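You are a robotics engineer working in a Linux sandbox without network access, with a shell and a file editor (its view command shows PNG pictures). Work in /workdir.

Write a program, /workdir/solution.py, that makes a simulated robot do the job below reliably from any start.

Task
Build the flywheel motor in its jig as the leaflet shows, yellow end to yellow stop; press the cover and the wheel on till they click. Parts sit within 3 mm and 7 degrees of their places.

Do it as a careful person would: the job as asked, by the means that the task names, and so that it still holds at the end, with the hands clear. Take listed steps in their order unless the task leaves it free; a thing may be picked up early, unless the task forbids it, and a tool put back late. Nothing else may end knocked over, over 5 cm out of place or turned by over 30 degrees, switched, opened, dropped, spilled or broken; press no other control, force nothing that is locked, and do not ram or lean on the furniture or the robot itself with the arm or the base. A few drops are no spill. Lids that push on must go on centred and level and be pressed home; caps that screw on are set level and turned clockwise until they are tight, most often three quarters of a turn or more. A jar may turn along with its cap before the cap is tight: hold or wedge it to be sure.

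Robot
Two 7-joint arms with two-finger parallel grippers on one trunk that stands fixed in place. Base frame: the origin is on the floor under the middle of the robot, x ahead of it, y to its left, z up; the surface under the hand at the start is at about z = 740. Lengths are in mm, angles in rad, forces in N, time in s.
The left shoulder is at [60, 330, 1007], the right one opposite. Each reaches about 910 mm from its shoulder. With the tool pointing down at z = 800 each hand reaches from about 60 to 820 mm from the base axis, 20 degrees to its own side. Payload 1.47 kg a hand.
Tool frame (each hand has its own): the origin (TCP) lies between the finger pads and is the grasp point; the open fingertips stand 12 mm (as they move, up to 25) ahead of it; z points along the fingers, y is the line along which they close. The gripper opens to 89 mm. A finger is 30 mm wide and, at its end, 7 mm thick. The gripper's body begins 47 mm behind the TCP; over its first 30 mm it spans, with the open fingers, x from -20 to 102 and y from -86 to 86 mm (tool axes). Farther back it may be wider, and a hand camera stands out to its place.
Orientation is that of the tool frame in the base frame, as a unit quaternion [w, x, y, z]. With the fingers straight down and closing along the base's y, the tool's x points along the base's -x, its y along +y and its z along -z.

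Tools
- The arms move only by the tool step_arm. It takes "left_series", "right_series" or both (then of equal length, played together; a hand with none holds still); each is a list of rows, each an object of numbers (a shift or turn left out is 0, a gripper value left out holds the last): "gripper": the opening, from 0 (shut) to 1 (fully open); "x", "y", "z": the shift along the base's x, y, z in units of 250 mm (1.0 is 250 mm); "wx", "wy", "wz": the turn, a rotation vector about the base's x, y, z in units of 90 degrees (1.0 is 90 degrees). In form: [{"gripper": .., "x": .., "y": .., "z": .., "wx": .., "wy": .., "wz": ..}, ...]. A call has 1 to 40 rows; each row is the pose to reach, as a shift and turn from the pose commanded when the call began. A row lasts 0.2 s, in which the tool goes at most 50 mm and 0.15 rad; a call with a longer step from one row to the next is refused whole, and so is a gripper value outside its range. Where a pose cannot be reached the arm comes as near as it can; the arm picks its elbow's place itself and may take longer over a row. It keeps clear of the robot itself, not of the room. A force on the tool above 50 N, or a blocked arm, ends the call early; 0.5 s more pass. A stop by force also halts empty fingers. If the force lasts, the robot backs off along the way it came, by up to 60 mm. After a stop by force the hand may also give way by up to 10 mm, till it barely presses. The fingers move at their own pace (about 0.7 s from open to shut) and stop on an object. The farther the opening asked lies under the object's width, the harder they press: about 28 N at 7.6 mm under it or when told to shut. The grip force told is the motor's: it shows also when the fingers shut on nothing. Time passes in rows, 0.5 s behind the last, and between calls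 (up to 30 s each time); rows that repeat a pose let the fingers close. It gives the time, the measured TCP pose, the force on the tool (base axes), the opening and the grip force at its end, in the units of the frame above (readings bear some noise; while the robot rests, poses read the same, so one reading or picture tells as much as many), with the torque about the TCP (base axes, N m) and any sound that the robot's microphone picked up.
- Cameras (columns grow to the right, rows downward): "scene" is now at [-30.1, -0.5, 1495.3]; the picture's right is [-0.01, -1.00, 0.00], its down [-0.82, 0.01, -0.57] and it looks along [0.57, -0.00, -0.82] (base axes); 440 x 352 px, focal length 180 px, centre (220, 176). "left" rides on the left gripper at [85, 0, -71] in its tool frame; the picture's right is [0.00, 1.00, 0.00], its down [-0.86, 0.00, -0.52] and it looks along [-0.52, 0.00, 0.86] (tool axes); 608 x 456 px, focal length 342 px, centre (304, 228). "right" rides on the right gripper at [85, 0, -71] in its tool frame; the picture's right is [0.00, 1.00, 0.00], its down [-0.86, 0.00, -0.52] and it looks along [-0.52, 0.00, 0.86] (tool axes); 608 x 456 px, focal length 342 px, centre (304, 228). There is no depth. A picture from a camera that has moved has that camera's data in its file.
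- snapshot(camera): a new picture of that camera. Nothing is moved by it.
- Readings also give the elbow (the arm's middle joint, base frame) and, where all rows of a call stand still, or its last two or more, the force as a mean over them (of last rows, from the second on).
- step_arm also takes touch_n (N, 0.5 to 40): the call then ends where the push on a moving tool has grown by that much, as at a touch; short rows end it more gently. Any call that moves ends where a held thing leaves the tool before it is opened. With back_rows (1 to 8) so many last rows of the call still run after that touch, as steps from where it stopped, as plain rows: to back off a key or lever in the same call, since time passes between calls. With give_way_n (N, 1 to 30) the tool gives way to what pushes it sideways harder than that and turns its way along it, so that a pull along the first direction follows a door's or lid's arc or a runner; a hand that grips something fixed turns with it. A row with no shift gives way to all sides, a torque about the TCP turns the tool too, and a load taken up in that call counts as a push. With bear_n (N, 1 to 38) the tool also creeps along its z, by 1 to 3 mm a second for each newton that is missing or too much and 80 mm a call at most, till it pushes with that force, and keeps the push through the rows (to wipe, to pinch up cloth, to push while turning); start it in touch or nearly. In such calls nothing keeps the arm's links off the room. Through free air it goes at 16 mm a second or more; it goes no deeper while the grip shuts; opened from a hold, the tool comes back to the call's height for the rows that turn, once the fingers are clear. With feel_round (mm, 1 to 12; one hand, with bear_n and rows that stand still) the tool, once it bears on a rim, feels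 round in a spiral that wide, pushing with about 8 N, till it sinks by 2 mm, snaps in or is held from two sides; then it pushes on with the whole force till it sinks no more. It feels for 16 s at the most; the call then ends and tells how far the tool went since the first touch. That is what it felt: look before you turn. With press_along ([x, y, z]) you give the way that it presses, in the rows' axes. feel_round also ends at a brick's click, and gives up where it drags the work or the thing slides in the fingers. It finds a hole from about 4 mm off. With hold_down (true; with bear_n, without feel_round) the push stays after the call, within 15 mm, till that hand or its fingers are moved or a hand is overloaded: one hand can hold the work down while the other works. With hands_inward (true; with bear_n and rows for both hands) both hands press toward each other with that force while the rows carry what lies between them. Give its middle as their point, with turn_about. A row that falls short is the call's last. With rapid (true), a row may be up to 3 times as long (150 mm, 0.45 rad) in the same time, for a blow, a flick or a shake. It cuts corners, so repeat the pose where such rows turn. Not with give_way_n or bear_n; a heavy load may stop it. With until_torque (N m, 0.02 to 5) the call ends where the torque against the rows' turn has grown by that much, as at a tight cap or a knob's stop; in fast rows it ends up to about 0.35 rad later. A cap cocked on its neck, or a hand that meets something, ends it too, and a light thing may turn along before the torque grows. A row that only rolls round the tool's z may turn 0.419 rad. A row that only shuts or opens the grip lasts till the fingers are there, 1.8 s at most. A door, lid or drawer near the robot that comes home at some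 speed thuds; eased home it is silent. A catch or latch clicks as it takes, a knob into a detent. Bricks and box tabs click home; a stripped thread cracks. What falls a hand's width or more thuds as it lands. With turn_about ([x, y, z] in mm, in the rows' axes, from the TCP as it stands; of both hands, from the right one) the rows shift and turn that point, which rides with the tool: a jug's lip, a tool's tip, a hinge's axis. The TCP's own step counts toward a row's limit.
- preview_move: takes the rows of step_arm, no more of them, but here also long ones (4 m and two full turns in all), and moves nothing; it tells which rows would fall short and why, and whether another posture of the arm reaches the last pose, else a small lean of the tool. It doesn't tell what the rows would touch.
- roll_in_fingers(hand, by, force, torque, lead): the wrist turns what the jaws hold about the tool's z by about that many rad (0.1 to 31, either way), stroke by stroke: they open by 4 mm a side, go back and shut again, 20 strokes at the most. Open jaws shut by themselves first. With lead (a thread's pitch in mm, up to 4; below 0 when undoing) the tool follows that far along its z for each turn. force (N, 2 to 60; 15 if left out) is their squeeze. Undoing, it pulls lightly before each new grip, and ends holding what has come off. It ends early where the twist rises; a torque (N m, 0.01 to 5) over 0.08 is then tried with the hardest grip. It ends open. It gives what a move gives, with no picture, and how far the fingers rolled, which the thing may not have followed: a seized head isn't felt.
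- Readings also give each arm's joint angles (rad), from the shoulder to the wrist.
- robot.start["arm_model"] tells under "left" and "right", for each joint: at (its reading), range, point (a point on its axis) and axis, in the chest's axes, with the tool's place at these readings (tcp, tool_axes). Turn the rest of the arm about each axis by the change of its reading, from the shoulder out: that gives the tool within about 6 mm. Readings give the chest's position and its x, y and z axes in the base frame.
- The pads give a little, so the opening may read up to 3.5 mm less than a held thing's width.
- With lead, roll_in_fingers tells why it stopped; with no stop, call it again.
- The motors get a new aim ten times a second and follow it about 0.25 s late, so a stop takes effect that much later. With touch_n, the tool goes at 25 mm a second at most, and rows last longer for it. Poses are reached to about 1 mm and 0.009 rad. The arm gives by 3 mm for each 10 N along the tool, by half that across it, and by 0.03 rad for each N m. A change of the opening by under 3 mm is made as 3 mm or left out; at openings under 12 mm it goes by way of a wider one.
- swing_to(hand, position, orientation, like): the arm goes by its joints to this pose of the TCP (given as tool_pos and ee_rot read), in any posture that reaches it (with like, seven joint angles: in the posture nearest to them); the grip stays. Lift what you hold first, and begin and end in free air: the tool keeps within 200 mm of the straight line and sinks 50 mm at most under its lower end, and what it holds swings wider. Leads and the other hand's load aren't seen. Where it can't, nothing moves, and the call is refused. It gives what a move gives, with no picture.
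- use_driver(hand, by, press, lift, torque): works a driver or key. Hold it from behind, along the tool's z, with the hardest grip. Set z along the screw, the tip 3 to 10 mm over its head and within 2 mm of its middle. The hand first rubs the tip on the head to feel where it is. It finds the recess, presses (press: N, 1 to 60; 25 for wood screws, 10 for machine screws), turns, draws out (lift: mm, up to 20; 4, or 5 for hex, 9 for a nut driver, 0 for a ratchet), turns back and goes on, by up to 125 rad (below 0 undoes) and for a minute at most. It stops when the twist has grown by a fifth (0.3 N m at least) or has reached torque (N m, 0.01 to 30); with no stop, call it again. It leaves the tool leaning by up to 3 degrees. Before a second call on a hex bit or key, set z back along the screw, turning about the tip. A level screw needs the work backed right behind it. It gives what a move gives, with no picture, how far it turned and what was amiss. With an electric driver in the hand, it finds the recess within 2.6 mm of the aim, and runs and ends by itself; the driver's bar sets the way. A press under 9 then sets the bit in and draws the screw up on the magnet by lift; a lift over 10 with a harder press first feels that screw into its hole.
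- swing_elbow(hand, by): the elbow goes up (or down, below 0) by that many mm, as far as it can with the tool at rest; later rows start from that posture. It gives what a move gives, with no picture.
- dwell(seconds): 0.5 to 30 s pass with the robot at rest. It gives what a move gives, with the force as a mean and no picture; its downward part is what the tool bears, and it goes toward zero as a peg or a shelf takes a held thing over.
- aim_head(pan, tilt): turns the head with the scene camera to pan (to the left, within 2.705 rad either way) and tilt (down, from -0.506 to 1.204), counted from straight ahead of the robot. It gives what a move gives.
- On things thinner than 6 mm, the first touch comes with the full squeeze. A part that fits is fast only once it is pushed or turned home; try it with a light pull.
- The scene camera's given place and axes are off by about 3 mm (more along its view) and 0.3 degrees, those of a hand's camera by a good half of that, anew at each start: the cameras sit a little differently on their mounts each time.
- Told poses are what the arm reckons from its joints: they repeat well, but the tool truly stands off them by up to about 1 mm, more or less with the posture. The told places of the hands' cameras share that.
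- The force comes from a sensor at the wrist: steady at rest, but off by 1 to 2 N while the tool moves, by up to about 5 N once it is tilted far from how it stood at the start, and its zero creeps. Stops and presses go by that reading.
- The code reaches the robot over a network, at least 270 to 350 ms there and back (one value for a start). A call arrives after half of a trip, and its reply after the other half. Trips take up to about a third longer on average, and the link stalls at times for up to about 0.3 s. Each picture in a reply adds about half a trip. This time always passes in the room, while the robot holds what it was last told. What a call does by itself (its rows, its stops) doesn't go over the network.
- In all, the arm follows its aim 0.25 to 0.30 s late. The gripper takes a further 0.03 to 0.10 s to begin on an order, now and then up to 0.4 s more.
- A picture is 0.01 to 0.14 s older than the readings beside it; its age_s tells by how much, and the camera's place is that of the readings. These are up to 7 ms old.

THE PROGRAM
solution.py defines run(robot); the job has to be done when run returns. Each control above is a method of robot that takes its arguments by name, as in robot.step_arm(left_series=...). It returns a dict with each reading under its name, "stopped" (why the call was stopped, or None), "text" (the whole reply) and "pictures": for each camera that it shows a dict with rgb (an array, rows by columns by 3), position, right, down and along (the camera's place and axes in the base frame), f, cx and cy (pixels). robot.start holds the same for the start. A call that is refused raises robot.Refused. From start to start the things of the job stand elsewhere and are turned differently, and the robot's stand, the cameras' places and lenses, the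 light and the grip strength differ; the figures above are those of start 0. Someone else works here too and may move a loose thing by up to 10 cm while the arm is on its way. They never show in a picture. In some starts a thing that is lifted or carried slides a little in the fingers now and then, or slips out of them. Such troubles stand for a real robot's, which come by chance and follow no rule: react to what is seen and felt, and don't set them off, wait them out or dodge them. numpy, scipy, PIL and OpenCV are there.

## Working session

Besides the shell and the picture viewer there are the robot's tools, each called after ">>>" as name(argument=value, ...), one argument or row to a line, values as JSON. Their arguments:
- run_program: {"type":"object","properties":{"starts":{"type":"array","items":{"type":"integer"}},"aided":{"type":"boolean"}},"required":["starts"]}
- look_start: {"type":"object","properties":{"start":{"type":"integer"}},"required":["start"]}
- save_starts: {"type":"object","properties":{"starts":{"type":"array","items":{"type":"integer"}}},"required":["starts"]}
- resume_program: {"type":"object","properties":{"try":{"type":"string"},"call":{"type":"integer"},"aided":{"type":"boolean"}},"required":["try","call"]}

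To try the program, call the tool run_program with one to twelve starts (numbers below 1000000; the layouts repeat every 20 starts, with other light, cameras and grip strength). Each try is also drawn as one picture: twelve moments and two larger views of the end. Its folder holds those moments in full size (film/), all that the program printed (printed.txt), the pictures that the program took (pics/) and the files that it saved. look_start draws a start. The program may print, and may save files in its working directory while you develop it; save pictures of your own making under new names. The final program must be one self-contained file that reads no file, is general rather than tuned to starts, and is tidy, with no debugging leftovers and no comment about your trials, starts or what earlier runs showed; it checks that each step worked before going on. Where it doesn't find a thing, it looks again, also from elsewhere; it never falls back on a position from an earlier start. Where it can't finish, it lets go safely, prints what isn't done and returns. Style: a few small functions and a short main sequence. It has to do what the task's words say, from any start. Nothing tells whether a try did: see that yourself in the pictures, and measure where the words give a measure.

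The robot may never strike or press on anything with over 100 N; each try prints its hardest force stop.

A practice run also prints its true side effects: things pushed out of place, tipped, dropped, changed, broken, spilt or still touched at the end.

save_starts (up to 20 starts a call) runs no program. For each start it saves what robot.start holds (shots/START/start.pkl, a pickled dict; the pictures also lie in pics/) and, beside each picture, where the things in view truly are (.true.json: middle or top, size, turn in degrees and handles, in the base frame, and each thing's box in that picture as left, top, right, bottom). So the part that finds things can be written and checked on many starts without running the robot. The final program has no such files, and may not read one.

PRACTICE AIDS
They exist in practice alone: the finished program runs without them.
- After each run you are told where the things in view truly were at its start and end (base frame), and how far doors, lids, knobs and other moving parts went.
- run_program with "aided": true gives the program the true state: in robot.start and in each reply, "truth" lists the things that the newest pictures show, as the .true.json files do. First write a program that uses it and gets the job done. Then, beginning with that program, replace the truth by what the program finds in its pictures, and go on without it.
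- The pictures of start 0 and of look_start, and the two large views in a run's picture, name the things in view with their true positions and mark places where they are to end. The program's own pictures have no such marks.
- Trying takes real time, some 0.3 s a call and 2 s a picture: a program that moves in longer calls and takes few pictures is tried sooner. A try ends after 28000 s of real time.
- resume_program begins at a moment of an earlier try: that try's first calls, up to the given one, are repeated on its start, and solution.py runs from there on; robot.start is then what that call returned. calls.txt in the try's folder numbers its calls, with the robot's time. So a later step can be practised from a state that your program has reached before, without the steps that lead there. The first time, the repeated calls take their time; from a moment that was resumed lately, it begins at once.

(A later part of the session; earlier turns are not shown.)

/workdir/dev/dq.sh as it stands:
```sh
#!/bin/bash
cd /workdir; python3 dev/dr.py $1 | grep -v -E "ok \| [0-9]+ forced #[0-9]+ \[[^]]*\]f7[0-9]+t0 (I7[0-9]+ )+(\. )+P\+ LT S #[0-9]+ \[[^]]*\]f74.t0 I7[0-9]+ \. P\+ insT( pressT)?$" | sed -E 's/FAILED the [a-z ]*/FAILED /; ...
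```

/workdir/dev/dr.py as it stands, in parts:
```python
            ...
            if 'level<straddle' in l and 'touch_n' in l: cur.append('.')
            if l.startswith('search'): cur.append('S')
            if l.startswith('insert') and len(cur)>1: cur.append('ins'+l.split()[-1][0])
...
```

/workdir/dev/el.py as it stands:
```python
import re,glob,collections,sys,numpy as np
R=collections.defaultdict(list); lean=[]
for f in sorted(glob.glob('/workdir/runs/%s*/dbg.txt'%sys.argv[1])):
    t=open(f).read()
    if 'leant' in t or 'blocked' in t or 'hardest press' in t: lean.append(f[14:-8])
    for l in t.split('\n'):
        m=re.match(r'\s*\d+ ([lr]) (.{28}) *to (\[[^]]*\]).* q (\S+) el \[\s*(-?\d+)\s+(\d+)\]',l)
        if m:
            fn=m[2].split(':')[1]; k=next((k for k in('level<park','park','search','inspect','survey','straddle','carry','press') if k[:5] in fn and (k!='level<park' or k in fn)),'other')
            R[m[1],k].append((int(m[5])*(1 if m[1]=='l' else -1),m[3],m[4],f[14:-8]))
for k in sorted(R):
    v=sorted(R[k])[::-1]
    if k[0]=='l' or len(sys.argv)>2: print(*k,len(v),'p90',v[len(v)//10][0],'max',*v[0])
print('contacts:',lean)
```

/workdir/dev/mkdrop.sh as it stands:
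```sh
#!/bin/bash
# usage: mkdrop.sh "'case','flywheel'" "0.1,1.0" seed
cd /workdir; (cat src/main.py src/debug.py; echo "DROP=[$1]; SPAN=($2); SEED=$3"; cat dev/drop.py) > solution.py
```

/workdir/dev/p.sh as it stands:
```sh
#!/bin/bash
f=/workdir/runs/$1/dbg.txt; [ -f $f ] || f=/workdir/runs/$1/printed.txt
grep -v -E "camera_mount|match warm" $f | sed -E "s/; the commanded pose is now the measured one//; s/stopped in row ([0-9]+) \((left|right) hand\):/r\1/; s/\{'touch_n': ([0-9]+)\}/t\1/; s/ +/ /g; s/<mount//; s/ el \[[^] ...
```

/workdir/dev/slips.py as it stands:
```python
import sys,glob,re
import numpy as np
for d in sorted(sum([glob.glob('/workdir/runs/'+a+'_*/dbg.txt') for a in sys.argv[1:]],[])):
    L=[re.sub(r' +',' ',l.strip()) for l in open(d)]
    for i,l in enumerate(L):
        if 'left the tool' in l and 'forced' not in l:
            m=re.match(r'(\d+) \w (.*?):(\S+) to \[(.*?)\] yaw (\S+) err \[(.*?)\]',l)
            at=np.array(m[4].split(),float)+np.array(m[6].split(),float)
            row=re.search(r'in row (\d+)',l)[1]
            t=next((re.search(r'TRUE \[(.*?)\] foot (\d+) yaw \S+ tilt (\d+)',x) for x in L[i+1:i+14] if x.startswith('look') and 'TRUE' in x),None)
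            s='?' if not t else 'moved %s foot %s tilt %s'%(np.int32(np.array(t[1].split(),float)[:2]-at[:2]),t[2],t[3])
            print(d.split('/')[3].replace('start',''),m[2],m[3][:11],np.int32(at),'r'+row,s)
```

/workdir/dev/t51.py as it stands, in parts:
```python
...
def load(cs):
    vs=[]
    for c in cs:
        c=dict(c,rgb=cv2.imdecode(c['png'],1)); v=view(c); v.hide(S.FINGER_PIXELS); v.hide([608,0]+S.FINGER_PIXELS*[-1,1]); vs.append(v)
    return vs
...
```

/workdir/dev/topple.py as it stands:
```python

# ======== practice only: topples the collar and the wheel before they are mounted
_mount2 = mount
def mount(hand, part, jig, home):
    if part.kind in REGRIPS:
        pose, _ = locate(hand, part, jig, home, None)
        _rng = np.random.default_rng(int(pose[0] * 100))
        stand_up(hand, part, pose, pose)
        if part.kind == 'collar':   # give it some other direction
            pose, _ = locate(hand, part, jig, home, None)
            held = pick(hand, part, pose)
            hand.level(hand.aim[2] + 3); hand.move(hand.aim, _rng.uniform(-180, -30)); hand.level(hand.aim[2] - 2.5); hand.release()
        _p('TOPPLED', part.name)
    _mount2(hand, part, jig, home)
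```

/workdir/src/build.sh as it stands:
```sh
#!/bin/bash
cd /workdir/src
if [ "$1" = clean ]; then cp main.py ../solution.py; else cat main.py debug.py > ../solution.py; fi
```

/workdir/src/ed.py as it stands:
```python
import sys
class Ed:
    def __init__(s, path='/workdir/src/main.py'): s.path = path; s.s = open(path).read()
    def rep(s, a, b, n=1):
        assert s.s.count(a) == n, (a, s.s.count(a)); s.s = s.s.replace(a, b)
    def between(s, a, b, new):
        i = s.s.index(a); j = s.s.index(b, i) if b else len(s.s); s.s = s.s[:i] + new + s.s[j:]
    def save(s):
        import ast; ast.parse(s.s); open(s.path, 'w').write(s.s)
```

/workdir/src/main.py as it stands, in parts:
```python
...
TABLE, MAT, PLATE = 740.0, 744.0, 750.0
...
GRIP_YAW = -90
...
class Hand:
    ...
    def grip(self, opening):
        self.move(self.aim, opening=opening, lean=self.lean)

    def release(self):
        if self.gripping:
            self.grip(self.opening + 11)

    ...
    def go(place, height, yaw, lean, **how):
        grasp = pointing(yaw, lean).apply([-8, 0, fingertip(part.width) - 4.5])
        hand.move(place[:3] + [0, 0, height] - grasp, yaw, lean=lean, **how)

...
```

>>> run_program(
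  starts=[402,404,405,403,409,411],
  aided=true,
)

```text
start 402: the program ran to its end; ended at 782 s after 376 calls; force stops 0; side effects: none; picture: runs/042_start402/film.png
truly, at the start (base frame, mm): motor case middle [579.0, 129.0, 755.0], turned 26.0 degrees; flywheel middle [440.0, -279.0, 751.0], turned -71.0 degrees; double gear middle [461.0, -335.0, 750.0], turned -31.0 degrees; double gear middle [376.0, -302.0, 750.0], turned 9.0 degrees; drive gear middle [477.0, -393.0, 757.0], turned 49.0 degrees; collar middle [393.0, -355.0, 750.0], turned -71.0 degrees; motor cover middle [400.0, 78.0, 756.0], turned -21.0 degrees; road wheel middle [413.0, -411.0, 751.0], turned -71.0 degrees; gear tray middle [428.0, -346.0, 748.0], turned -71.0 degrees; leaflet middle [761.0, -206.0, 873.0], turned -104.0 degrees; header card middle [623.0, -790.0, 801.0], turned -90.0 degrees
truly, at the end (base frame, mm): motor case middle [500.0, -90.0, 765.0], turned -90.0 degrees; flywheel middle [500.0, -56.0, 761.0], turned -71.0 degrees; double gear middle [499.0, -101.0, 772.0], turned -30.0 degrees; double gear middle [503.0, -79.0, 767.0], turned 9.0 degrees; motor cover middle [500.0, -90.0, 769.0], turned -90.0 degrees; road wheel middle [501.0, -124.0, 794.0], turned -78.0 degrees; gear tray middle [429.0, -346.0, 748.0], turned -71.0 degrees

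start 404: the program ran to its end; ended at 802 s after 373 calls; force stops 0; side effects: none; picture: runs/042_start404/film.png
truly, at the start (base frame, mm): motor case middle [594.0, 216.0, 755.0], turned -1.0 degrees; flywheel middle [672.0, -216.0, 751.0], turned -125.0 degrees; double gear middle [639.0, -266.0, 750.0], turned -85.0 degrees; double gear middle [615.0, -178.0, 750.0], turned -45.0 degrees; drive gear middle [602.0, -313.0, 757.0], turned -5.0 degrees; collar middle [583.0, -223.0, 750.0], turned -125.0 degrees; motor cover middle [475.0, 318.0, 756.0], turned -151.0 degrees; road wheel middle [549.0, -271.0, 751.0], turned -125.0 degrees; gear tray middle [610.0, -246.0, 748.0], turned -125.0 degrees
truly, at the end (base frame, mm): motor case middle [601.0, 10.0, 765.0], turned -90.0 degrees; double gear middle [604.0, 21.0, 767.0], turned -85.0 degrees; double gear middle [599.0, -1.0, 772.0], turned -45.0 degrees; drive gear middle [601.0, -24.0, 784.0], turned -6.0 degrees; motor cover middle [601.0, 10.0, 769.0], turned -90.0 degrees; road wheel middle [601.0, -24.0, 794.0], turned -132.0 degrees

start 405: the program ran to its end; ended at 810 s after 380 calls; force stops 0; side effects: none; picture: runs/042_start405/film.png
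truly, at the start (base frame, mm): motor case middle [584.0, 415.0, 755.0], turned -34.0 degrees; flywheel middle [598.0, -64.0, 751.0], turned -95.0 degrees; double gear middle [594.0, -124.0, 750.0], turned -55.0 degrees; double gear middle [530.0, -59.0, 750.0], turned -15.0 degrees; drive gear middle [586.0, -183.0, 757.0], turned 25.0 degrees; collar middle [524.0, -114.0, 750.0], turned -95.0 degrees; motor cover middle [429.0, 248.0, 756.0], turned 143.0 degrees; road wheel middle [519.0, -173.0, 751.0], turned -95.0 degrees; gear tray middle [559.0, -120.0, 748.0], turned -95.0 degrees
truly, at the end (base frame, mm): motor case middle [551.0, 110.0, 765.0], turned -90.0 degrees; motor cover middle [551.0, 110.0, 769.0], turned -90.0 degrees; road wheel middle [551.0, 75.0, 794.0], turned -102.0 degrees

start 403: the program ran to its end; ended at 752 s after 363 calls; force stops 0; side effects: none; picture: runs/042_start403/film.png
truly, at the start (base frame, mm): motor case middle [540.0, 305.0, 755.0], turned 156.0 degrees; flywheel middle [606.0, -159.0, 751.0], turned -109.0 degrees; double gear middle [589.0, -217.0, 750.0], turned -69.0 degrees; double gear middle [541.0, -139.0, 750.0], turned -29.0 degrees; drive gear middle [567.0, -273.0, 757.0], turned 11.0 degrees; collar middle [523.0, -191.0, 750.0], turned -109.0 degrees; motor cover middle [513.0, 154.0, 756.0], turned 64.0 degrees; road wheel middle [505.0, -247.0, 751.0], turned -109.0 degrees; gear tray middle [556.0, -206.0, 748.0], turned -109.0 degrees
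truly, at the end (base frame, mm): motor case middle [600.0, 10.0, 765.0], turned -90.0 degrees; flywheel middle [601.0, 44.0, 761.0], turned -111.0 degrees; double gear middle [599.0, -2.0, 772.0], turned -68.0 degrees; double gear middle [603.0, 21.0, 767.0], turned -27.0 degrees; drive gear middle [601.0, -25.0, 784.0], turned 8.0 degrees; motor cover middle [600.0, 10.0, 769.0], turned -90.0 degrees; road wheel middle [601.0, -25.0, 794.0], turned -120.0 degrees

start 409: the program ran to its end; ended at 848 s after 397 calls; force stops 0; side effects: none; picture: runs/042_start409/film.png
truly, at the start (base frame, mm): motor case middle [598.0, 153.0, 755.0], turned 41.0 degrees; flywheel middle [524.0, -254.0, 751.0], turned -106.0 degrees; double gear middle [510.0, -312.0, 750.0], turned -66.0 degrees; double gear middle [459.0, -237.0, 750.0], turned -26.0 degrees; drive gear middle [490.0, -369.0, 757.0], turned 14.0 degrees; collar middle [442.0, -289.0, 750.0], turned -106.0 degrees; motor cover middle [427.0, 34.0, 756.0], turned 77.0 degrees; road wheel middle [427.0, -346.0, 751.0], turned -106.0 degrees; gear tray middle [476.0, -302.0, 748.0], turned -106.0 degrees; leaflet middle [855.0, -15.0, 873.0], turned -94.0 degrees
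truly, at the end (base frame, mm): motor case middle [550.0, -91.0, 765.0], turned -90.0 degrees; flywheel middle [550.0, -57.0, 761.0], turned -107.0 degrees; double gear middle [553.0, -80.0, 767.0], turned -67.0 degrees; double gear middle [549.0, -102.0, 772.0], turned -26.0 degrees; collar middle [550.0, -57.0, 775.0], turned 26.0 degrees; motor cover middle [550.0, -91.0, 769.0], turned -90.0 degrees; road wheel middle [550.0, -126.0, 794.0], turned -144.0 degrees; gear tray middle [477.0, -302.0, 748.0], turned -106.0 degrees

start 411: the program ran to its end; ended at 742 s after 341 calls; force stops 0; side effects: none; picture: runs/042_start411/film.png
truly, at the start (base frame, mm): motor case middle [452.0, 329.0, 755.0], turned 6.0 degrees; flywheel middle [555.0, -182.0, 751.0], turned -112.0 degrees; double gear middle [534.0, -238.0, 750.0], turned -72.0 degrees; double gear middle [492.0, -157.0, 750.0], turned -32.0 degrees; drive gear middle [509.0, -292.0, 757.0], turned 8.0 degrees; collar middle [470.0, -208.0, 750.0], turned -112.0 degrees; motor cover middle [430.0, 165.0, 756.0], turned 156.0 degrees; road wheel middle [448.0, -263.0, 751.0], turned -112.0 degrees; gear tray middle [502.0, -224.0, 748.0], turned -112.0 degrees; leaflet middle [808.0, 10.0, 873.0], turned -74.0 degrees
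truly, at the end (base frame, mm): motor case middle [550.0, 10.0, 765.0], turned -90.0 degrees; drive gear middle [550.0, -24.0, 784.0], turned 9.0 degrees; motor cover middle [550.0, 10.0, 769.0], turned -90.0 degrees; road wheel middle [550.0, -24.0, 794.0], turned -103.0 degrees; gear tray middle [500.0, -226.0, 748.0], turned -113.0 degrees
```

```bash
cd /workdir; for d in runs/042_*; do echo -n "$d: "; dev/p.sh $(basename $d) | grep -E "toppled (collar|wheel)|TOPPLED|'lean': 70, 'touch_n'|left the tool" | sed -E "s/.*go<stand_up.* err \[ ?[-0-9.]+ +[-0-9.]+ +([-0-9.]+) ?\].*/\1/; s/ toppled (collar|wheel) (T|F).*/\2/; s/.*left the tool.*/SLIP/" | tr '\n' ' '; echo; done; python3 dev/el.py 042 r | cut -c1-220; python3 - <<'E'
import json,glob
for d in sorted(glob.glob('/workdir/shots/*'),key=lambda s:int(s.split('/')[-1]))[:20]:
    T={}
    for f in glob.glob(d+'/pics/*.true.json'):
        j=json.load(open(f)); 
        for t in j if isinstance(j,list) else j['things']: T[t['name']]=t
    tr=T['gear tray']['centre']
    print(d.split('/')[-1],tr[:2],[(n,round(t['centre'][0]-tr[0]),round(t['centre'][1]-tr[1]),t['foot_top_z'][1]) for n,t in T.items() if t['centre'][1]<tr[1]-130])
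E
```

```text
runs/042_start402: 20.4 TOPPLED collar T 15.6 F 22.1 9.3 TOPPLED wheel T 22.3 15.6 F 
runs/042_start403: 20.4 TOPPLED collar T 20.7 F 23.4 9.3 TOPPLED wheel T 23.8 21.4 F 
runs/042_start404: 17.6 TOPPLED collar T 16.6 T 16.6 F 23. 9.2 TOPPLED wheel T 22.5 16.7 F 
runs/042_start405: 20.3 TOPPLED collar T 19.6 T 19.5 F 23.4 9.9 TOPPLED wheel T 23.6 19.1 F 
runs/042_start409: SLIP 20.2 TOPPLED collar T 18.1 F 23.3 7.8 TOPPLED wheel T 23. 18.3 F 
runs/042_start411: 20.7 TOPPLED collar F 23.4 9.2 TOPPLED wheel T 23. 20.1 F 
l carry 58 p90 307 max 327 [453.3 328.9 803.4] 0.2,0.1,-0.2,2.5,0.0,0.6,0.1 042_start411
l inspect 48 p90 327 max 333 [455.3 327.  850. ] 0.2,-0.1,-0.2,2.5,-0.0,0.7,-0.7 042_start411
l level<park 32 p90 348 max 490 [ 371.   276.6 1088. ] 1.1,-0.7,-0.6,2.2,-0.4,1.6,-2.5 042_start405
l other 40 p90 292 max 320 [453.3 328.9 763.8] 0.2,0.2,-0.2,2.5,0.1,0.4,0.1 042_start411
l park 32 p90 325 max 327 [ 560  300 1130] -0.0,0.1,0.1,1.4,-0.0,1.6,-2.3 042_start402
l press 35 p90 249 max 258 [550.  110.2 850.9] 0.5,0.4,-0.1,1.9,0.1,0.9,1.9 042_start405
l search 32 p90 321 max 336 [ 493.8  252.6 1000. ] 0.5,-0.1,-0.3,2.1,-0.0,1.2,-1.4 042_start403
l straddle 28 p90 320 max 328 [453.3 328.9 810. ] 0.2,0.0,-0.2,2.5,0.0,0.6,0.1 042_start411
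l survey 22 p90 255 max 255 [549.9  98.4 850. ] 0.5,0.4,-0.1,1.9,0.1,0.9,-1.2 042_start405
r carry 168 p90 313 max 405 [ 376.3 -303.2  810.9] 0.9,-0.3,-0.9,2.8,-0.4,0.6,-1.2 042_start402
r inspect 201 p90 413 max 496 [ 412.2 -413.3  850. ] 1.1,-0.6,-1.3,2.5,-0.8,0.9,-2.1 042_start402
r level<park 85 p90 389 max 510 [ 455.9 -254.3  994.4] 1.6,-0.7,-1.1,2.2,-0.7,1.4,-2.4 042_start404
r other 415 p90 363 max 625 [ 413.6 -347.   774.2] 1.3,-1.5,-2.0,2.3,-0.4,1.1,-1.8 042_start402
r park 85 p90 381 max 435 [ 560 -300 1130] 2.1,-0.5,-1.5,1.4,-0.5,1.7,-1.9 042_start402
r press 30 p90 202 max 228 [ 500.1 -124.3  867.8] 1.3,0.3,-0.9,2.1,0.3,0.9,-1.4 042_start402
r search 177 p90 381 max 499 [ 392.6 -372.1  850. ] 1.1,-0.7,-1.2,2.6,-0.8,1.0,-1.1 042_start402
r straddle 93 p90 363 max 425 [ 477.3 -393.8  779.7] 2.0,-0.3,-2.2,2.4,-0.5,0.6,-1.4 042_start402
r survey 54 p90 303 max 455 [ 398.1 -357.9  850. ] 1.0,-0.5,-1.1,2.6,-0.6,0.8,-2.2 042_start402
contacts: []
0 [495.0, -251.0] []
1 [546.0, -303.0] []
2 [428.0, -346.0] []
3 [556.0, -206.0] []
4 [610.0, -246.0] []
5 [559.0, -120.0] []
6 [519.0, -241.0] []
7 [514.0, -259.0] []
8 [563.0, -185.0] []
9 [476.0, -302.0] []
10 [559.0, -266.0] []
11 [502.0, -224.0] []
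12 [630.0, -226.0] []
13 [548.0, -210.0] []
14 [634.0, -232.0] []
15 [497.0, -324.0] []
16 [529.0, -326.0] []
17 [577.0, -333.0] []
18 [609.0, -264.0] []
19 [530.0, -271.0] []
```

```bash
cd /workdir/src; python3 - <<'E'
from ed import Ed
e=Ed()
e.rep('''# The grips that stand a toppled part up: the height of its middle, and the hand's yaw and lean.
REGRIPS = {"collar": [(6, -180, 0)], "wheel": [(13, -90, -20), (23, -90, 0)]}''','''# The grips that stand a toppled part up: the height on it, the hand's yaw, and its lean before and after.
REGRIPS = {"collar": [(6, -180, 0, 63)], "wheel": [(13, -90, -20, 70), (23, -90, 0, 60)]}''')
e.between('''    for height, yaw, lean in REGRIPS''','''        hand.release()


def press''','''    for height, yaw, before, after in REGRIPS[part.kind]:
        go(pose, 40, yaw, before, opening=part.width + 11)
        go(pose, height, yaw, before, step=3, touch_n=4)
        hand.grip(0)
        go(pose, 40, yaw, before, step=10)
        pose = np.r_[spot[:2], MAT]
        go(pose, 40, GRIP_YAW, after)
        go(pose, 0, GRIP_YAW, after, step=1.5, touch_n=4)
''')
e.save()
E
cd ..; cat src/main.py src/debug.py dev/topple.py > solution.py
```

```text
(no output)
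```

>>> run_program(
  starts=[417,414,415,416,412,401],
  aided=true,
)

```text
start 417: the program ran to its end; ended at 898 s after 412 calls; force stops 0; side effects: none; picture: runs/043_start417/film.png
truly, at the start (base frame, mm): motor case middle [665.0, 140.0, 755.0], turned -81.0 degrees; flywheel middle [596.0, -268.0, 751.0], turned -78.0 degrees; double gear middle [611.0, -326.0, 750.0], turned -38.0 degrees; double gear middle [530.0, -284.0, 750.0], turned 2.0 degrees; drive gear middle [621.0, -385.0, 757.0], turned 42.0 degrees; collar middle [541.0, -338.0, 750.0], turned -78.0 degrees; motor cover middle [437.0, 65.0, 756.0], turned 119.0 degrees; road wheel middle [555.0, -395.0, 751.0], turned -78.0 degrees; gear tray middle [577.0, -333.0, 748.0], turned -78.0 degrees
truly, at the end (base frame, mm): motor case middle [550.0, -40.0, 765.0], turned -90.0 degrees; flywheel middle [550.0, -6.0, 761.0], turned -77.0 degrees; double gear middle [549.0, -52.0, 772.0], turned -37.0 degrees; double gear middle [553.0, -29.0, 767.0], turned 3.0 degrees; drive gear middle [551.0, -75.0, 784.0], turned 34.0 degrees; motor cover middle [550.0, -40.0, 769.0], turned -90.0 degrees; road wheel middle [551.0, -75.0, 794.0], turned -78.0 degrees

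start 414: the program ran to its end; ended at 849 s after 411 calls; force stops 0; side effects: none; picture: runs/043_start414/film.png
truly, at the start (base frame, mm): motor case middle [673.0, 247.0, 755.0], turned 9.0 degrees; flywheel middle [675.0, -178.0, 751.0], turned -98.0 degrees; double gear middle [668.0, -237.0, 750.0], turned -58.0 degrees; double gear middle [607.0, -170.0, 750.0], turned -18.0 degrees; drive gear middle [657.0, -296.0, 757.0], turned 22.0 degrees; collar middle [598.0, -225.0, 750.0], turned -98.0 degrees; motor cover middle [479.0, 223.0, 756.0], turned -129.0 degrees; road wheel middle [591.0, -283.0, 751.0], turned -98.0 degrees; gear tray middle [634.0, -232.0, 748.0], turned -98.0 degrees
truly, at the end (base frame, mm): motor case middle [600.0, 10.0, 765.0], turned -90.0 degrees; double gear middle [599.0, -2.0, 772.0], turned -65.0 degrees; double gear middle [604.0, 21.0, 767.0], turned -21.0 degrees; drive gear middle [600.0, -24.0, 784.0], turned 23.0 degrees; motor cover middle [600.0, 10.0, 769.0], turned -90.0 degrees; road wheel middle [600.0, -24.0, 794.0], turned -129.0 degrees

start 415: the program ran to its end; ended at 780 s after 374 calls; force stops 0; side effects: none; picture: runs/043_start415/film.png
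truly, at the start (base frame, mm): motor case middle [527.0, 246.0, 755.0], turned -109.0 degrees; flywheel middle [541.0, -271.0, 751.0], turned -101.0 degrees; double gear middle [532.0, -330.0, 750.0], turned -61.0 degrees; double gear middle [474.0, -260.0, 750.0], turned -21.0 degrees; drive gear middle [518.0, -389.0, 757.0], turned 19.0 degrees; collar middle [463.0, -314.0, 750.0], turned -101.0 degrees; motor cover middle [499.0, 76.0, 756.0], turned 50.0 degrees; road wheel middle [453.0, -372.0, 751.0], turned -101.0 degrees; gear tray middle [497.0, -324.0, 748.0], turned -101.0 degrees
truly, at the end (base frame, mm): motor case middle [550.0, -90.0, 765.0], turned -90.0 degrees; flywheel middle [550.0, -57.0, 761.0], turned -109.0 degrees; double gear middle [549.0, -103.0, 772.0], turned -61.0 degrees; double gear middle [554.0, -80.0, 767.0], turned -21.0 degrees; collar middle [551.0, -57.0, 775.0], turned 25.0 degrees; motor cover middle [550.0, -90.0, 769.0], turned -90.0 degrees; road wheel middle [550.0, -125.0, 794.0], turned -102.0 degrees; gear tray middle [498.0, -324.0, 748.0], turned -101.0 degrees

start 416: the program ran to its end; ended at 801 s after 373 calls; force stops 0; side effects: none; picture: runs/043_start416/film.png
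truly, at the start (base frame, mm): motor case middle [608.0, 138.0, 755.0], turned 104.0 degrees; flywheel middle [569.0, -271.0, 751.0], turned -97.0 degrees; double gear middle [563.0, -330.0, 750.0], turned -57.0 degrees; double gear middle [501.0, -264.0, 750.0], turned -17.0 degrees; drive gear middle [553.0, -390.0, 757.0], turned 23.0 degrees; collar middle [493.0, -318.0, 750.0], turned -97.0 degrees; motor cover middle [457.0, 219.0, 756.0], turned 75.0 degrees; road wheel middle [487.0, -377.0, 751.0], turned -97.0 degrees; gear tray middle [529.0, -326.0, 748.0], turned -97.0 degrees; leaflet middle [840.0, -129.0, 873.0], turned -92.0 degrees
truly, at the end (base frame, mm): motor case middle [550.0, -40.0, 765.0], turned -90.0 degrees; double gear middle [549.0, -52.0, 772.0], turned -58.0 degrees; double gear middle [554.0, -29.0, 767.0], turned -18.0 degrees; motor cover middle [550.0, -40.0, 769.0], turned -90.0 degrees; road wheel middle [550.0, -75.0, 794.0], turned -102.0 degrees; gear tray middle [529.0, -326.0, 748.0], turned -97.0 degrees

start 412: the program ran to its end; ended at 828 s after 382 calls; force stops 0; side effects: none; picture: runs/043_start412/film.png
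truly, at the start (base frame, mm): motor case middle [707.0, 221.0, 755.0], turned 67.0 degrees; flywheel middle [651.0, -160.0, 751.0], turned -79.0 degrees; double gear middle [664.0, -219.0, 750.0], turned -39.0 degrees; double gear middle [584.0, -175.0, 750.0], turned 1.0 degrees; drive gear middle [673.0, -278.0, 757.0], turned 41.0 degrees; collar middle [594.0, -230.0, 750.0], turned -79.0 degrees; motor cover middle [486.0, 181.0, 756.0], turned 173.0 degrees; road wheel middle [606.0, -287.0, 751.0], turned -79.0 degrees; gear tray middle [630.0, -226.0, 748.0], turned -79.0 degrees
truly, at the end (base frame, mm): motor case middle [601.0, 10.0, 765.0], turned -90.0 degrees; double gear middle [604.0, 21.0, 767.0], turned -22.0 degrees; double gear middle [599.0, -2.0, 772.0], turned 1.0 degrees; drive gear middle [601.0, -24.0, 784.0], turned 41.0 degrees; motor cover middle [601.0, 10.0, 769.0], turned -90.0 degrees; road wheel middle [601.0, -24.0, 794.0], turned -78.0 degrees

start 401: the program ran to its end; ended at 782 s after 369 calls; force stops 0; side effects: none; picture: runs/043_start401/film.png
truly, at the start (base frame, mm): motor case middle [573.0, 144.0, 755.0], turned 103.0 degrees; flywheel middle [584.0, -246.0, 751.0], turned -94.0 degrees; double gear middle [581.0, -306.0, 750.0], turned -54.0 degrees; double gear middle [516.0, -243.0, 750.0], turned -14.0 degrees; drive gear middle [573.0, -366.0, 757.0], turned 26.0 degrees; collar middle [511.0, -298.0, 750.0], turned -94.0 degrees; motor cover middle [540.0, 279.0, 756.0], turned 8.0 degrees; road wheel middle [507.0, -356.0, 751.0], turned -94.0 degrees; gear tray middle [546.0, -303.0, 748.0], turned -94.0 degrees
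truly, at the end (base frame, mm): motor case middle [550.0, -40.0, 765.0], turned -90.0 degrees; flywheel middle [550.0, -6.0, 761.0], turned -95.0 degrees; double gear middle [549.0, -51.0, 772.0], turned -55.0 degrees; double gear middle [553.0, -29.0, 767.0], turned -15.0 degrees; motor cover middle [550.0, -40.0, 769.0], turned -90.0 degrees; road wheel middle [550.0, -74.0, 794.0], turned -99.0 degrees
```

```bash
cd /workdir; for d in runs/043_*; do echo -n "$d: "; dev/p.sh $(basename $d) | grep -E "toppled (collar|wheel)|TOPPLED|'lean': [67][03], 'touch_n'|left the tool" | sed -E "s/.*go<stand_up.* err \[ ?[-0-9.]+ +[-0-9.]+ +([-0-9.]+) ?\].*/\1/; s/ toppled (collar|wheel) (T|F).*/\2/; s/.*left the tool.*/SLIP/" | tr '\n' ' '; echo; done; python3 dev/el.py 043 r | tail -1| cut -c1-300; python3 dev/slips.py 042 043; dev/mkdrop.sh "'drive gear','collar','wheel'" "5,85" 7
```

```text
runs/043_start401: 8.6 TOPPLED collar T 7.8 T 10.4 F 22.4 12.1 TOPPLED wheel T 22.4 12.3 F 
runs/043_start412: 9.1 TOPPLED collar T 8.5 T 8.6 F 23.3 12.6 TOPPLED wheel T 22.9 13.1 F 
runs/043_start414: SLIP 9.4 TOPPLED collar T 8.3 T 8.4 F 23. 10.8 TOPPLED wheel T 22.8 12.8 F 
runs/043_start415: 9.3 TOPPLED collar T 8.5 F 22.6 12.2 TOPPLED wheel T 23.6 11.9 F 
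runs/043_start416: 8.7 TOPPLED collar T 8.7 T 8.6 F 23. 11.7 TOPPLED wheel T 22.7 12.9 F 
runs/043_start417: 8.7 TOPPLED collar T 8.9 T 8.6 F SLIP 23.7 13.2 TOPPLED wheel T 23.7 13.4 F 
contacts: []
042_409 case carry<inser [531 102 804] r14 moved [8 5] foot 740 tilt 0
043_414 first gear carry<inser [522  21 810] r8 moved [-2  5] foot 740 tilt 0
043_417 cover carry<inser [439  65 805] r5 moved [-4  0] foot 740 tilt 0
```

>>> run_program(
  starts=[420,421,422,423,425,426,427,429,431,433,435,438],
  aided=true,
)

```text
start 420: the program ran to its end; ended at 890 s after 418 calls; force stops 0; side effects: none; picture: runs/044_start420/film.png
truly, at the start (base frame, mm): motor case middle [421.0, -2.0, 755.0], turned -55.0 degrees; flywheel middle [491.0, -183.0, 751.0], turned -59.0 degrees; double gear middle [525.0, -233.0, 750.0], turned -19.0 degrees; double gear middle [435.0, -220.0, 750.0], turned 21.0 degrees; drive gear middle [553.0, -286.0, 757.0], turned 61.0 degrees; collar middle [462.0, -268.0, 750.0], turned -59.0 degrees; motor cover middle [534.0, 201.0, 756.0], turned 123.0 degrees; road wheel middle [494.0, -317.0, 751.0], turned -59.0 degrees; gear tray middle [495.0, -251.0, 748.0], turned -59.0 degrees; leaflet middle [854.0, -26.0, 873.0], turned -108.0 degrees
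truly, at the end (base frame, mm): motor case middle [550.0, 10.0, 765.0], turned -90.0 degrees; drive gear middle [550.0, -24.0, 784.0], turned 58.0 degrees; motor cover middle [550.0, 10.0, 769.0], turned -90.0 degrees; road wheel middle [550.0, -24.0, 794.0], turned 133.0 degrees; gear tray middle [495.0, -251.0, 748.0], turned -59.0 degrees
Stopped: end of practice. Not mounted: wheel

start 421: the program ran to its end; ended at 1389 s after 645 calls; force stops 0; side effects: none; picture: runs/044_start421/film.png
truly, at the start (base frame, mm): motor case middle [573.0, 144.0, 755.0], turned 103.0 degrees; flywheel middle [584.0, -246.0, 751.0], turned -94.0 degrees; double gear middle [581.0, -306.0, 750.0], turned -54.0 degrees; double gear middle [516.0, -243.0, 750.0], turned -14.0 degrees; drive gear middle [573.0, -366.0, 757.0], turned 26.0 degrees; collar middle [511.0, -298.0, 750.0], turned -94.0 degrees; motor cover middle [540.0, 279.0, 756.0], turned 8.0 degrees; road wheel middle [507.0, -356.0, 751.0], turned -94.0 degrees; gear tray middle [546.0, -303.0, 748.0], turned -94.0 degrees
truly, at the end (base frame, mm): motor case middle [550.0, -40.0, 765.0], turned -90.0 degrees; flywheel middle [550.0, -7.0, 761.0], turned -95.0 degrees; double gear middle [553.0, -29.0, 767.0], turned -55.0 degrees; double gear middle [548.0, -52.0, 772.0], turned -22.0 degrees; drive gear middle [549.0, -147.0, 749.0], turned 52.0 degrees; motor cover middle [550.0, -40.0, 769.0], turned -90.0 degrees; road wheel middle [513.0, -272.0, 751.0], turned -103.0 degrees
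Stopped: end of practice. Not mounted: wheel

start 422: the program ran to its end; ended at 1034 s after 474 calls; force stops 0; side effects: none; picture: runs/044_start422/film.png
truly, at the start (base frame, mm): motor case middle [579.0, 129.0, 755.0], turned 26.0 degrees; flywheel middle [440.0, -279.0, 751.0], turned -71.0 degrees; double gear middle [461.0, -335.0, 750.0], turned -31.0 degrees; double gear middle [376.0, -303.0, 750.0], turned 9.0 degrees; drive gear middle [477.0, -393.0, 757.0], turned 49.0 degrees; collar middle [393.0, -355.0, 750.0], turned -71.0 degrees; motor cover middle [400.0, 77.0, 756.0], turned -21.0 degrees; road wheel middle [413.0, -411.0, 751.0], turned -71.0 degrees; gear tray middle [428.0, -346.0, 748.0], turned -71.0 degrees; leaflet middle [761.0, -206.0, 873.0], turned -104.0 degrees
truly, at the end (base frame, mm): motor case middle [500.0, -90.0, 765.0], turned -90.0 degrees; flywheel middle [501.0, -56.0, 761.0], turned -71.0 degrees; double gear middle [504.0, -79.0, 767.0], turned -22.0 degrees; double gear middle [499.0, -101.0, 772.0], turned 19.0 degrees; motor cover middle [500.0, -90.0, 769.0], turned -90.0 degrees; road wheel middle [501.0, -124.0, 794.0], turned -78.0 degrees; gear tray middle [428.0, -346.0, 748.0], turned -72.0 degrees
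Stopped: end of practice. Not mounted: wheel

start 423: the program ran to its end; ended at 901 s after 419 calls; force stops 0; side effects: none; picture: runs/044_start423/film.png
truly, at the start (base frame, mm): motor case middle [540.0, 305.0, 755.0], turned 156.0 degrees; flywheel middle [606.0, -159.0, 751.0], turned -109.0 degrees; double gear middle [589.0, -217.0, 750.0], turned -69.0 degrees; double gear middle [541.0, -139.0, 750.0], turned -29.0 degrees; drive gear middle [567.0, -273.0, 757.0], turned 11.0 degrees; collar middle [523.0, -191.0, 750.0], turned -109.0 degrees; motor cover middle [513.0, 154.0, 756.0], turned 64.0 degrees; road wheel middle [505.0, -247.0, 751.0], turned -109.0 degrees; gear tray middle [556.0, -206.0, 748.0], turned -109.0 degrees
truly, at the end (base frame, mm): motor case middle [601.0, 10.0, 765.0], turned -90.0 degrees; flywheel middle [600.0, 44.0, 761.0], turned -109.0 degrees; double gear middle [604.0, 21.0, 767.0], turned -69.0 degrees; double gear middle [599.0, -2.0, 772.0], turned -26.0 degrees; drive gear middle [601.0, -24.0, 784.0], turned 9.0 degrees; motor cover middle [601.0, 10.0, 769.0], turned -90.0 degrees; road wheel middle [601.0, -24.0, 794.0], turned -167.0 degrees
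Stopped: end of practice. Not mounted: wheel

start 425: the program ran to its end; ended at 737 s after 355 calls; force stops 0; side effects: none; picture: runs/044_start425/film.png
truly, at the start (base frame, mm): motor case middle [584.0, 415.0, 755.0], turned -34.0 degrees; flywheel middle [598.0, -64.0, 751.0], turned -95.0 degrees; double gear middle [594.0, -124.0, 750.0], turned -55.0 degrees; double gear middle [530.0, -59.0, 750.0], turned -15.0 degrees; drive gear middle [586.0, -183.0, 757.0], turned 25.0 degrees; collar middle [524.0, -114.0, 750.0], turned -95.0 degrees; motor cover middle [429.0, 248.0, 756.0], turned 143.0 degrees; road wheel middle [519.0, -173.0, 751.0], turned -95.0 degrees; gear tray middle [559.0, -120.0, 748.0], turned -95.0 degrees; leaflet middle [811.0, 99.0, 873.0], turned -99.0 degrees
truly, at the end (base frame, mm): motor case middle [551.0, 110.0, 765.0], turned -90.0 degrees; motor cover middle [551.0, 110.0, 769.0], turned -90.0 degrees; road wheel middle [551.0, 76.0, 794.0], turned -92.0 degrees
Stopped: end of practice. Not mounted: wheel

start 426: the program ran to its end; ended at 800 s after 374 calls; force stops 0; side effects: none; picture: runs/044_start426/film.png
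truly, at the start (base frame, mm): motor case middle [556.0, 304.0, 755.0], turned 171.0 degrees; flywheel middle [549.0, -180.0, 751.0], turned -87.0 degrees; double gear middle [554.0, -240.0, 750.0], turned -47.0 degrees; double gear middle [481.0, -185.0, 750.0], turned -7.0 degrees; drive gear middle [555.0, -300.0, 757.0], turned 33.0 degrees; collar middle [483.0, -240.0, 750.0], turned -87.0 degrees; motor cover middle [407.0, 92.0, 756.0], turned 116.0 degrees; road wheel middle [488.0, -299.0, 751.0], turned -87.0 degrees; gear tray middle [519.0, -241.0, 748.0], turned -87.0 degrees
truly, at the end (base frame, mm): motor case middle [551.0, 60.0, 765.0], turned -90.0 degrees; flywheel middle [551.0, 94.0, 761.0], turned -87.0 degrees; motor cover middle [551.0, 60.0, 769.0], turned -90.0 degrees; road wheel middle [551.0, 26.0, 794.0], turned -81.0 degrees
Stopped: end of practice. Not mounted: wheel

start 427: the program ran to its end; ended at 818 s after 395 calls; force stops 0; side effects: none; picture: runs/044_start427/film.png
truly, at the start (base frame, mm): motor case middle [572.0, 229.0, 755.0], turned 103.0 degrees; flywheel middle [555.0, -205.0, 751.0], turned -98.0 degrees; double gear middle [549.0, -264.0, 750.0], turned -58.0 degrees; double gear middle [487.0, -197.0, 750.0], turned -18.0 degrees; drive gear middle [538.0, -323.0, 757.0], turned 22.0 degrees; collar middle [479.0, -252.0, 750.0], turned -98.0 degrees; motor cover middle [359.0, 198.0, 756.0], turned 109.0 degrees; road wheel middle [472.0, -310.0, 751.0], turned -98.0 degrees; gear tray middle [514.0, -259.0, 748.0], turned -98.0 degrees; leaflet middle [773.0, 11.0, 873.0], turned -99.0 degrees
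truly, at the end (base frame, mm): motor case middle [500.0, 10.0, 765.0], turned -90.0 degrees; motor cover middle [500.0, 10.0, 769.0], turned -90.0 degrees; road wheel middle [500.0, -24.0, 794.0], turned -167.0 degrees; gear tray middle [515.0, -259.0, 748.0], turned -98.0 degrees
Stopped: end of practice. Not mounted: wheel

start 429: the program ran to its end; ended at 832 s after 381 calls; force stops 0; side effects: none; picture: runs/044_start429/film.png
truly, at the start (base frame, mm): motor case middle [598.0, 153.0, 755.0], turned 41.0 degrees; flywheel middle [524.0, -254.0, 751.0], turned -106.0 degrees; double gear middle [510.0, -312.0, 750.0], turned -66.0 degrees; double gear middle [459.0, -237.0, 750.0], turned -26.0 degrees; drive gear middle [490.0, -369.0, 757.0], turned 14.0 degrees; collar middle [442.0, -289.0, 750.0], turned -106.0 degrees; motor cover middle [427.0, 34.0, 756.0], turned 77.0 degrees; road wheel middle [427.0, -346.0, 751.0], turned -106.0 degrees; gear tray middle [476.0, -302.0, 748.0], turned -106.0 degrees
truly, at the end (base frame, mm): motor case middle [550.0, -91.0, 765.0], turned -90.0 degrees; flywheel middle [550.0, -57.0, 761.0], turned -109.0 degrees; double gear middle [549.0, -102.0, 772.0], turned -67.0 degrees; double gear middle [554.0, -80.0, 767.0], turned -26.0 degrees; drive gear middle [550.0, -125.0, 784.0], turned -16.0 degrees; collar middle [551.0, -57.0, 775.0], turned 131.0 degrees; motor cover middle [550.0, -91.0, 769.0], turned -90.0 degrees; road wheel middle [548.0, -163.0, 773.0], turned -113.0 degrees; gear tray middle [476.0, -303.0, 748.0], turned -106.0 degrees
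Stopped: end of practice. Not mounted: wheel

start 431: the program ran to its end; ended at 945 s after 440 calls; force stops 0; side effects: none; picture: runs/044_start431/film.png
truly, at the start (base frame, mm): motor case middle [452.0, 329.0, 755.0], turned 6.0 degrees; flywheel middle [555.0, -182.0, 751.0], turned -112.0 degrees; double gear middle [534.0, -238.0, 750.0], turned -72.0 degrees; double gear middle [492.0, -157.0, 750.0], turned -32.0 degrees; drive gear middle [509.0, -292.0, 757.0], turned 8.0 degrees; collar middle [470.0, -208.0, 750.0], turned -112.0 degrees; motor cover middle [430.0, 165.0, 756.0], turned 156.0 degrees; road wheel middle [448.0, -263.0, 751.0], turned -112.0 degrees; gear tray middle [502.0, -224.0, 748.0], turned -112.0 degrees
truly, at the end (base frame, mm): motor case middle [550.0, 9.0, 765.0], turned -90.0 degrees; drive gear middle [550.0, -25.0, 784.0], turned 12.0 degrees; motor cover middle [550.0, 9.0, 769.0], turned -90.0 degrees; road wheel middle [475.0, -221.0, 767.0], turned 104.0 degrees; gear tray middle [462.0, -296.0, 748.0], turned -110.0 degrees
Stopped: end of practice. Not mounted: wheel

start 433: the program ran to its end; ended at 789 s after 377 calls; force stops 0; side effects: none; picture: runs/044_start433/film.png
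truly, at the start (base frame, mm): motor case middle [411.0, 84.0, 755.0], turned -129.0 degrees; flywheel middle [596.0, -161.0, 751.0], turned -106.0 degrees; double gear middle [582.0, -219.0, 750.0], turned -66.0 degrees; double gear middle [530.0, -144.0, 750.0], turned -26.0 degrees; drive gear middle [563.0, -276.0, 757.0], turned 14.0 degrees; collar middle [514.0, -197.0, 750.0], turned -106.0 degrees; motor cover middle [589.0, 315.0, 756.0], turned 57.0 degrees; road wheel middle [499.0, -254.0, 751.0], turned -106.0 degrees; gear tray middle [548.0, -210.0, 748.0], turned -106.0 degrees; blue cub middle [519.0, -600.0, 762.0], turned -90.0 degrees
truly, at the end (base frame, mm): motor case middle [550.0, 60.0, 765.0], turned -90.0 degrees; motor cover middle [550.0, 60.0, 769.0], turned -90.0 degrees; road wheel middle [550.0, 26.0, 794.0], turned -104.0 degrees
Stopped: end of practice. Not mounted: wheel

start 435: the program ran to its end; ended at 906 s after 421 calls; force stops 0; side effects: none; picture: runs/044_start435/film.png
truly, at the start (base frame, mm): motor case middle [527.0, 246.0, 755.0], turned -109.0 degrees; flywheel middle [541.0, -271.0, 751.0], turned -101.0 degrees; double gear middle [532.0, -330.0, 750.0], turned -61.0 degrees; double gear middle [474.0, -260.0, 750.0], turned -21.0 degrees; drive gear middle [518.0, -389.0, 757.0], turned 19.0 degrees; collar middle [463.0, -314.0, 750.0], turned -101.0 degrees; motor cover middle [499.0, 76.0, 756.0], turned 50.0 degrees; road wheel middle [453.0, -372.0, 751.0], turned -101.0 degrees; gear tray middle [497.0, -324.0, 748.0], turned -101.0 degrees
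truly, at the end (base frame, mm): motor case middle [550.0, -91.0, 765.0], turned -90.0 degrees; flywheel middle [551.0, -57.0, 761.0], turned -111.0 degrees; double gear middle [554.0, -80.0, 767.0], turned -68.0 degrees; double gear middle [549.0, -102.0, 772.0], turned -22.0 degrees; collar middle [551.0, -57.0, 775.0], turned -158.0 degrees; motor cover middle [550.0, -91.0, 769.0], turned -90.0 degrees; road wheel middle [551.0, -126.0, 794.0], turned -102.0 degrees; gear tray middle [497.0, -324.0, 748.0], turned -101.0 degrees
Stopped: end of practice. Not mounted: wheel

start 438: the program ran to its end; ended at 962 s after 444 calls; force stops 0; side effects: none; picture: runs/044_start438/film.png
truly, at the start (base frame, mm): motor case middle [466.0, 101.0, 755.0], turned -44.0 degrees; flywheel middle [641.0, -203.0, 751.0], turned -90.0 degrees; double gear middle [644.0, -263.0, 750.0], turned -50.0 degrees; double gear middle [573.0, -206.0, 750.0], turned -10.0 degrees; drive gear middle [641.0, -323.0, 757.0], turned 30.0 degrees; collar middle [573.0, -261.0, 750.0], turned -90.0 degrees; motor cover middle [582.0, 254.0, 756.0], turned -54.0 degrees; road wheel middle [574.0, -320.0, 751.0], turned -90.0 degrees; gear tray middle [609.0, -264.0, 748.0], turned -90.0 degrees; leaflet middle [822.0, -90.0, 873.0], turned -90.0 degrees
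truly, at the end (base frame, mm): motor case middle [600.0, 10.0, 765.0], turned -90.0 degrees; double gear middle [599.0, -2.0, 772.0], turned -66.0 degrees; double gear middle [604.0, 21.0, 767.0], turned -10.0 degrees; drive gear middle [601.0, -24.0, 784.0], turned 34.0 degrees; motor cover middle [600.0, 10.0, 769.0], turned -90.0 degrees; road wheel middle [601.0, -24.0, 794.0], turned -76.0 degrees
Stopped: end of practice. Not mounted: wheel
```

```bash
cd /workdir; sed -i "s/            if l.startswith('search'): cur.append('S')/            if l.startswith('search'): cur.append('S')\n            if l.startswith('toppled') and l.endswith('True'): cur.append('TOP')/" dev/dr.py; python3 dev/dr.py 044 | sed -E 's/FAILED the [a-z ]*/FAILED /; s/(\. ){5,}/..... /g; s/ S #[0-9]+ \[[^]]*\]f74.t(0|180) I7[0-9]+ \. P\+ insT( pressT)?/ OK/; s/ forced//; s/#[0-9]+ //g' | cut -c1-260; python3 dev/el.py 044 r | tail -1| cut -c1-400
```

```text
drive gear ok | 420 [553 -64 768]f748t20 I757 I757 . P+ LT OK
collar ok | 420 [458 45 746]f740t180 I- S I740 . P+ LT OK
wheel ok | 420 [575 -156 747]f740t180 I738 I739 . . . . P+ LT S [489 -222 751]f744t180 I- S I744 TOP OK
case ok | 421 REAL [522 122 755]f740t0 I741 I740 . P+ LT S [574 144 755]f740t0 I740 . P+ insF LF [533 125 755]f740t0 I740 I740 . P+ LT OK
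drive gear FAILED | 421 [547 -135 755]f732t97 I770 . P- I769 . P- I754 I770 . P- I770 . P- I770 . P- I772 . P- I755 I- S I769 . P-
collar ok | 421 [490 -33 746]f740t0 I740 I740 ..... P+ LT OK
wheel FAILED | 421 [545 -141 754]f737t19 I747 I745 . P+ LT S [507 -355 751]f744t0 I743 . P+ insF LT S [511 -274 751]f744t0 I- S I743 . P+ insF LT S [511 -275 751]f744t0 I743 . P+ insF LT S [512 -275 751]f744t0 I743 . P+ insF LT S [512 -274 751]f744t0 I742 . P+
second gear ok | 422 REAL [417 -114 746]f740t0 I739 I740 . P+ LT OK
drive gear ok | 422 [501 -195 758]f738t20 I745 I746 . P+ LT OK
collar ok | 422 [417 -57 746]f738t90 I740 I738 . P+ LT S [397 -355 750]f742t90 I743 TOP OK
wheel ok | 422 pressF [499 -204 747]f740t180 I737 I738 ..... P+ LT S [412 -409 751]f744t180 I741 TOP OK
drive gear ok | 423 [593 -134 757]f744t0 I745 I745 . P+ LT OK
collar ok | 423 [530 44 746]f740t0 I740 I740 . P+ LT OK
cover ok | 423 REAL [512 144 756]f740t0 I740 I741 . P+ LT OK
wheel ok | 423 [624 -104 759]f735t140 I756 I749 . P+ LT S [502 -264 751]f744t180 I742 TOP OK
drive gear ok | 425 [550 39 768]f748t23 I757 I758 . P+ LT OK
collar ok | 425 [477 138 746]f740t180 I742 I740 . P+ LT OK
wheel ok | 425 [550 4 761]f749t11 I750 I751 . P+ LT OK
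drive gear ok | 426 [545 -47 753]f740t0 I741 I741 . P+ LT OK
collar ok | 426 [471 95 746]f740t0 I740 I741 . P+ LT OK
wheel ok | 426 [549 -52 747]f740t0 I740 I740 . P+ LT OK
drive gear ok | 427 [502 -101 753]f740t0 I741 I741 . P+ LT S [528 -271 757]f744t0 I745 I744 . P+ insT
collar ok | 427 [420 43 746]f740t0 I740 I740 . P+ LT OK
wheel ok | 427 pressF [510 -115 747]f740t180 I739 I737 . P+ LT S [472 -311 751]f744t180 I745 TOP OK
drive gear ok | 429 [561 -197 760]f737t40 I746 I751 . P+ LT OK
collar ok | 429 [488 -58 746]f740t0 I740 I740 ..... P+ LT S [494 -354 750]f744t0 I- S I745 . P+ insT
wheel FAILED | 429 [548 -163 773]f745t60 I-
case ok | 431 REAL [448 236 755]f740t0 I741 I740 . P+ LT OK
drive gear ok | 431 [550 -41 770]f752t17 I759 I759 . P+ LT OK
collar ok | 431 [486 44 746]f740t0 I741 I741 ..... P+ LT OK
wheel FAILED | 431 [538 -107 757]f736t149 I755 I747 ..... P+ LF [475 -221 767]f735t90 I-
drive gear ok | 433 [550 -16 767]f749t18 I756 I755 . P+ LT OK
collar ok | 433 [469 95 746]f740t0 I739 I738 . P+ LT OK
wheel ok | 433 [551 -24 759]f744t16 I750 I751 . P+ LT OK
flywheel ok | 435 REAL [542 -272 751]f744t0 I744 I744 . P+ LT OK
drive gear ok | 435 [549 -175 763]f750t0 I750 I750 . P+ LT OK
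collar ok | 435 [537 -55 766]f760t0 I760 I760 . . . P+ LT OK
wheel ok | 435 [549 -196 753]f739t16 I745 I745 . P+ LT OK
drive gear ok | 438 [602 -75 763]f750t0 I748 I748 . P+ LT OK
collar ok | 438 [556 40 756]f750t0 I748 I748 . . P+ LT OK
cover ok | 438 REAL [500 14 756]f740t0 I739 I739 . P+ LF [569 212 756]f740t0 I740 I740 . P+ LT OK
wheel ok | 438 [600 -130 747]f740t180 I736 I736 . P+ LT S [574 -319 751]f744t180 I741 TOP OK
contacts: []
```

```bash
cd /workdir; diff src/main_v5.py src/main.py | grep '^>' | cut -c3- ; awk 'length>120' src/main.py; wc -l src/main.py; src/build.sh
```

```text
# The grips that stand a toppled part up: the height on it, the hand's yaw, and its lean before and after.
REGRIPS = {"collar": [(6, -180, 0, 63)], "wheel": [(13, -90, -20, 70), (23, -90, 0, 60)]}
# The hole that shows on top of a standing collar, and of an upturned wheel.
HOLES = {"collar": MARKS["collar"], "wheel": Patch("shade", 15, 7, 3.5, 3)}
def pointing(yaw, lean=0):
    """The tool's orientation. A lean swings the fingers from straight down, lifting the camera."""
    return Rotation.from_euler("ZY", [yaw, lean], degrees=True) * DOWN


        mark = LOOKS["collar"][0] if part.kind == "collar" else MARKS[part.kind]  # Its hole may be hidden.
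        return triangulate(views, mark, triangulate(views, mark, pose))
def toppled(views, part, pose):
    """Whether the part is a collar that lies on its side, or a wheel on its back."""
    if part.kind not in HOLES:
        return False
    hole_up = all(match([view], [HOLES[part.kind]], pose, 4, 0.3)[1] > 0.3 for view in views)
    return hole_up == (part.kind == "wheel")


        yaw, self.lean, _ = (self.aim_rotation * DOWN.inv()).as_euler("ZYX", degrees=True)
        self.yaw = self.wound(yaw)
    def move(self, to, yaw=None, opening=None, step=45, lean=0, **limits):
        to, angles = np.array(to, float), np.array([self.yaw, self.lean])
        way, swing = to - self.aim, [self.yaw if yaw is None else yaw, lean] - angles
        count = int(np.clip(np.ceil(max(np.linalg.norm(way) / step, np.linalg.norm(swing) / 7.5)), 1, 38))
            rotation = pointing(*angles + share * swing)
        self.aim, self.aim_rotation, (self.yaw, self.lean) = to, rotation, angles + swing
        self.move(self.aim, opening=opening, lean=self.lean)
        orientation = np.roll(pointing(yaw).as_quat(), 1).tolist()
    """A part's exact pose, and the views from above it. It is looked for where it was last seen or held."""
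            return pose, views
    """The way to over a seat: low to the jig's end or along its nearer side, then high and slowly across."""
    at_end = part.seat[:2] == PINS[-1] and x > 90
    stops = [(90, 0)] if at_end else [(np.clip(x, -130, 130), beside), (0, beside)]
    legs = [(x, y, part.low, 25) for x, y in stops] + [(0, 0, part.high, 8)]
def stand_up(hand, part, pose, spot):
    """Turns a toppled part about the line between the fingers, and sets it down at spot."""
    def go(place, height, yaw, lean, **how):
        grasp = pointing(yaw, lean).apply([-8, 0, fingertip(part.width) - 4.5])
        hand.move(place[:3] + [0, 0, height] - grasp, yaw, lean=lean, **how)

    for height, yaw, before, after in REGRIPS[part.kind]:
        go(pose, 40, yaw, before, opening=part.width + 11)
        go(pose, height, yaw, before, step=3, touch_n=4)
        hand.grip(0)
        go(pose, 40, yaw, before, step=10)
        pose = np.r_[spot[:2], MAT]
        go(pose, 40, GRIP_YAW, after)
        go(pose, 0, GRIP_YAW, after, step=1.5, touch_n=4)
        hand.release()


        pose, views = locate(hand, part, jig, home, lost_at)
        if lost_at is None and toppled(views, part, pose):
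            stand_up(hand, part, pose, home)
            continue
718 src/main.py
```

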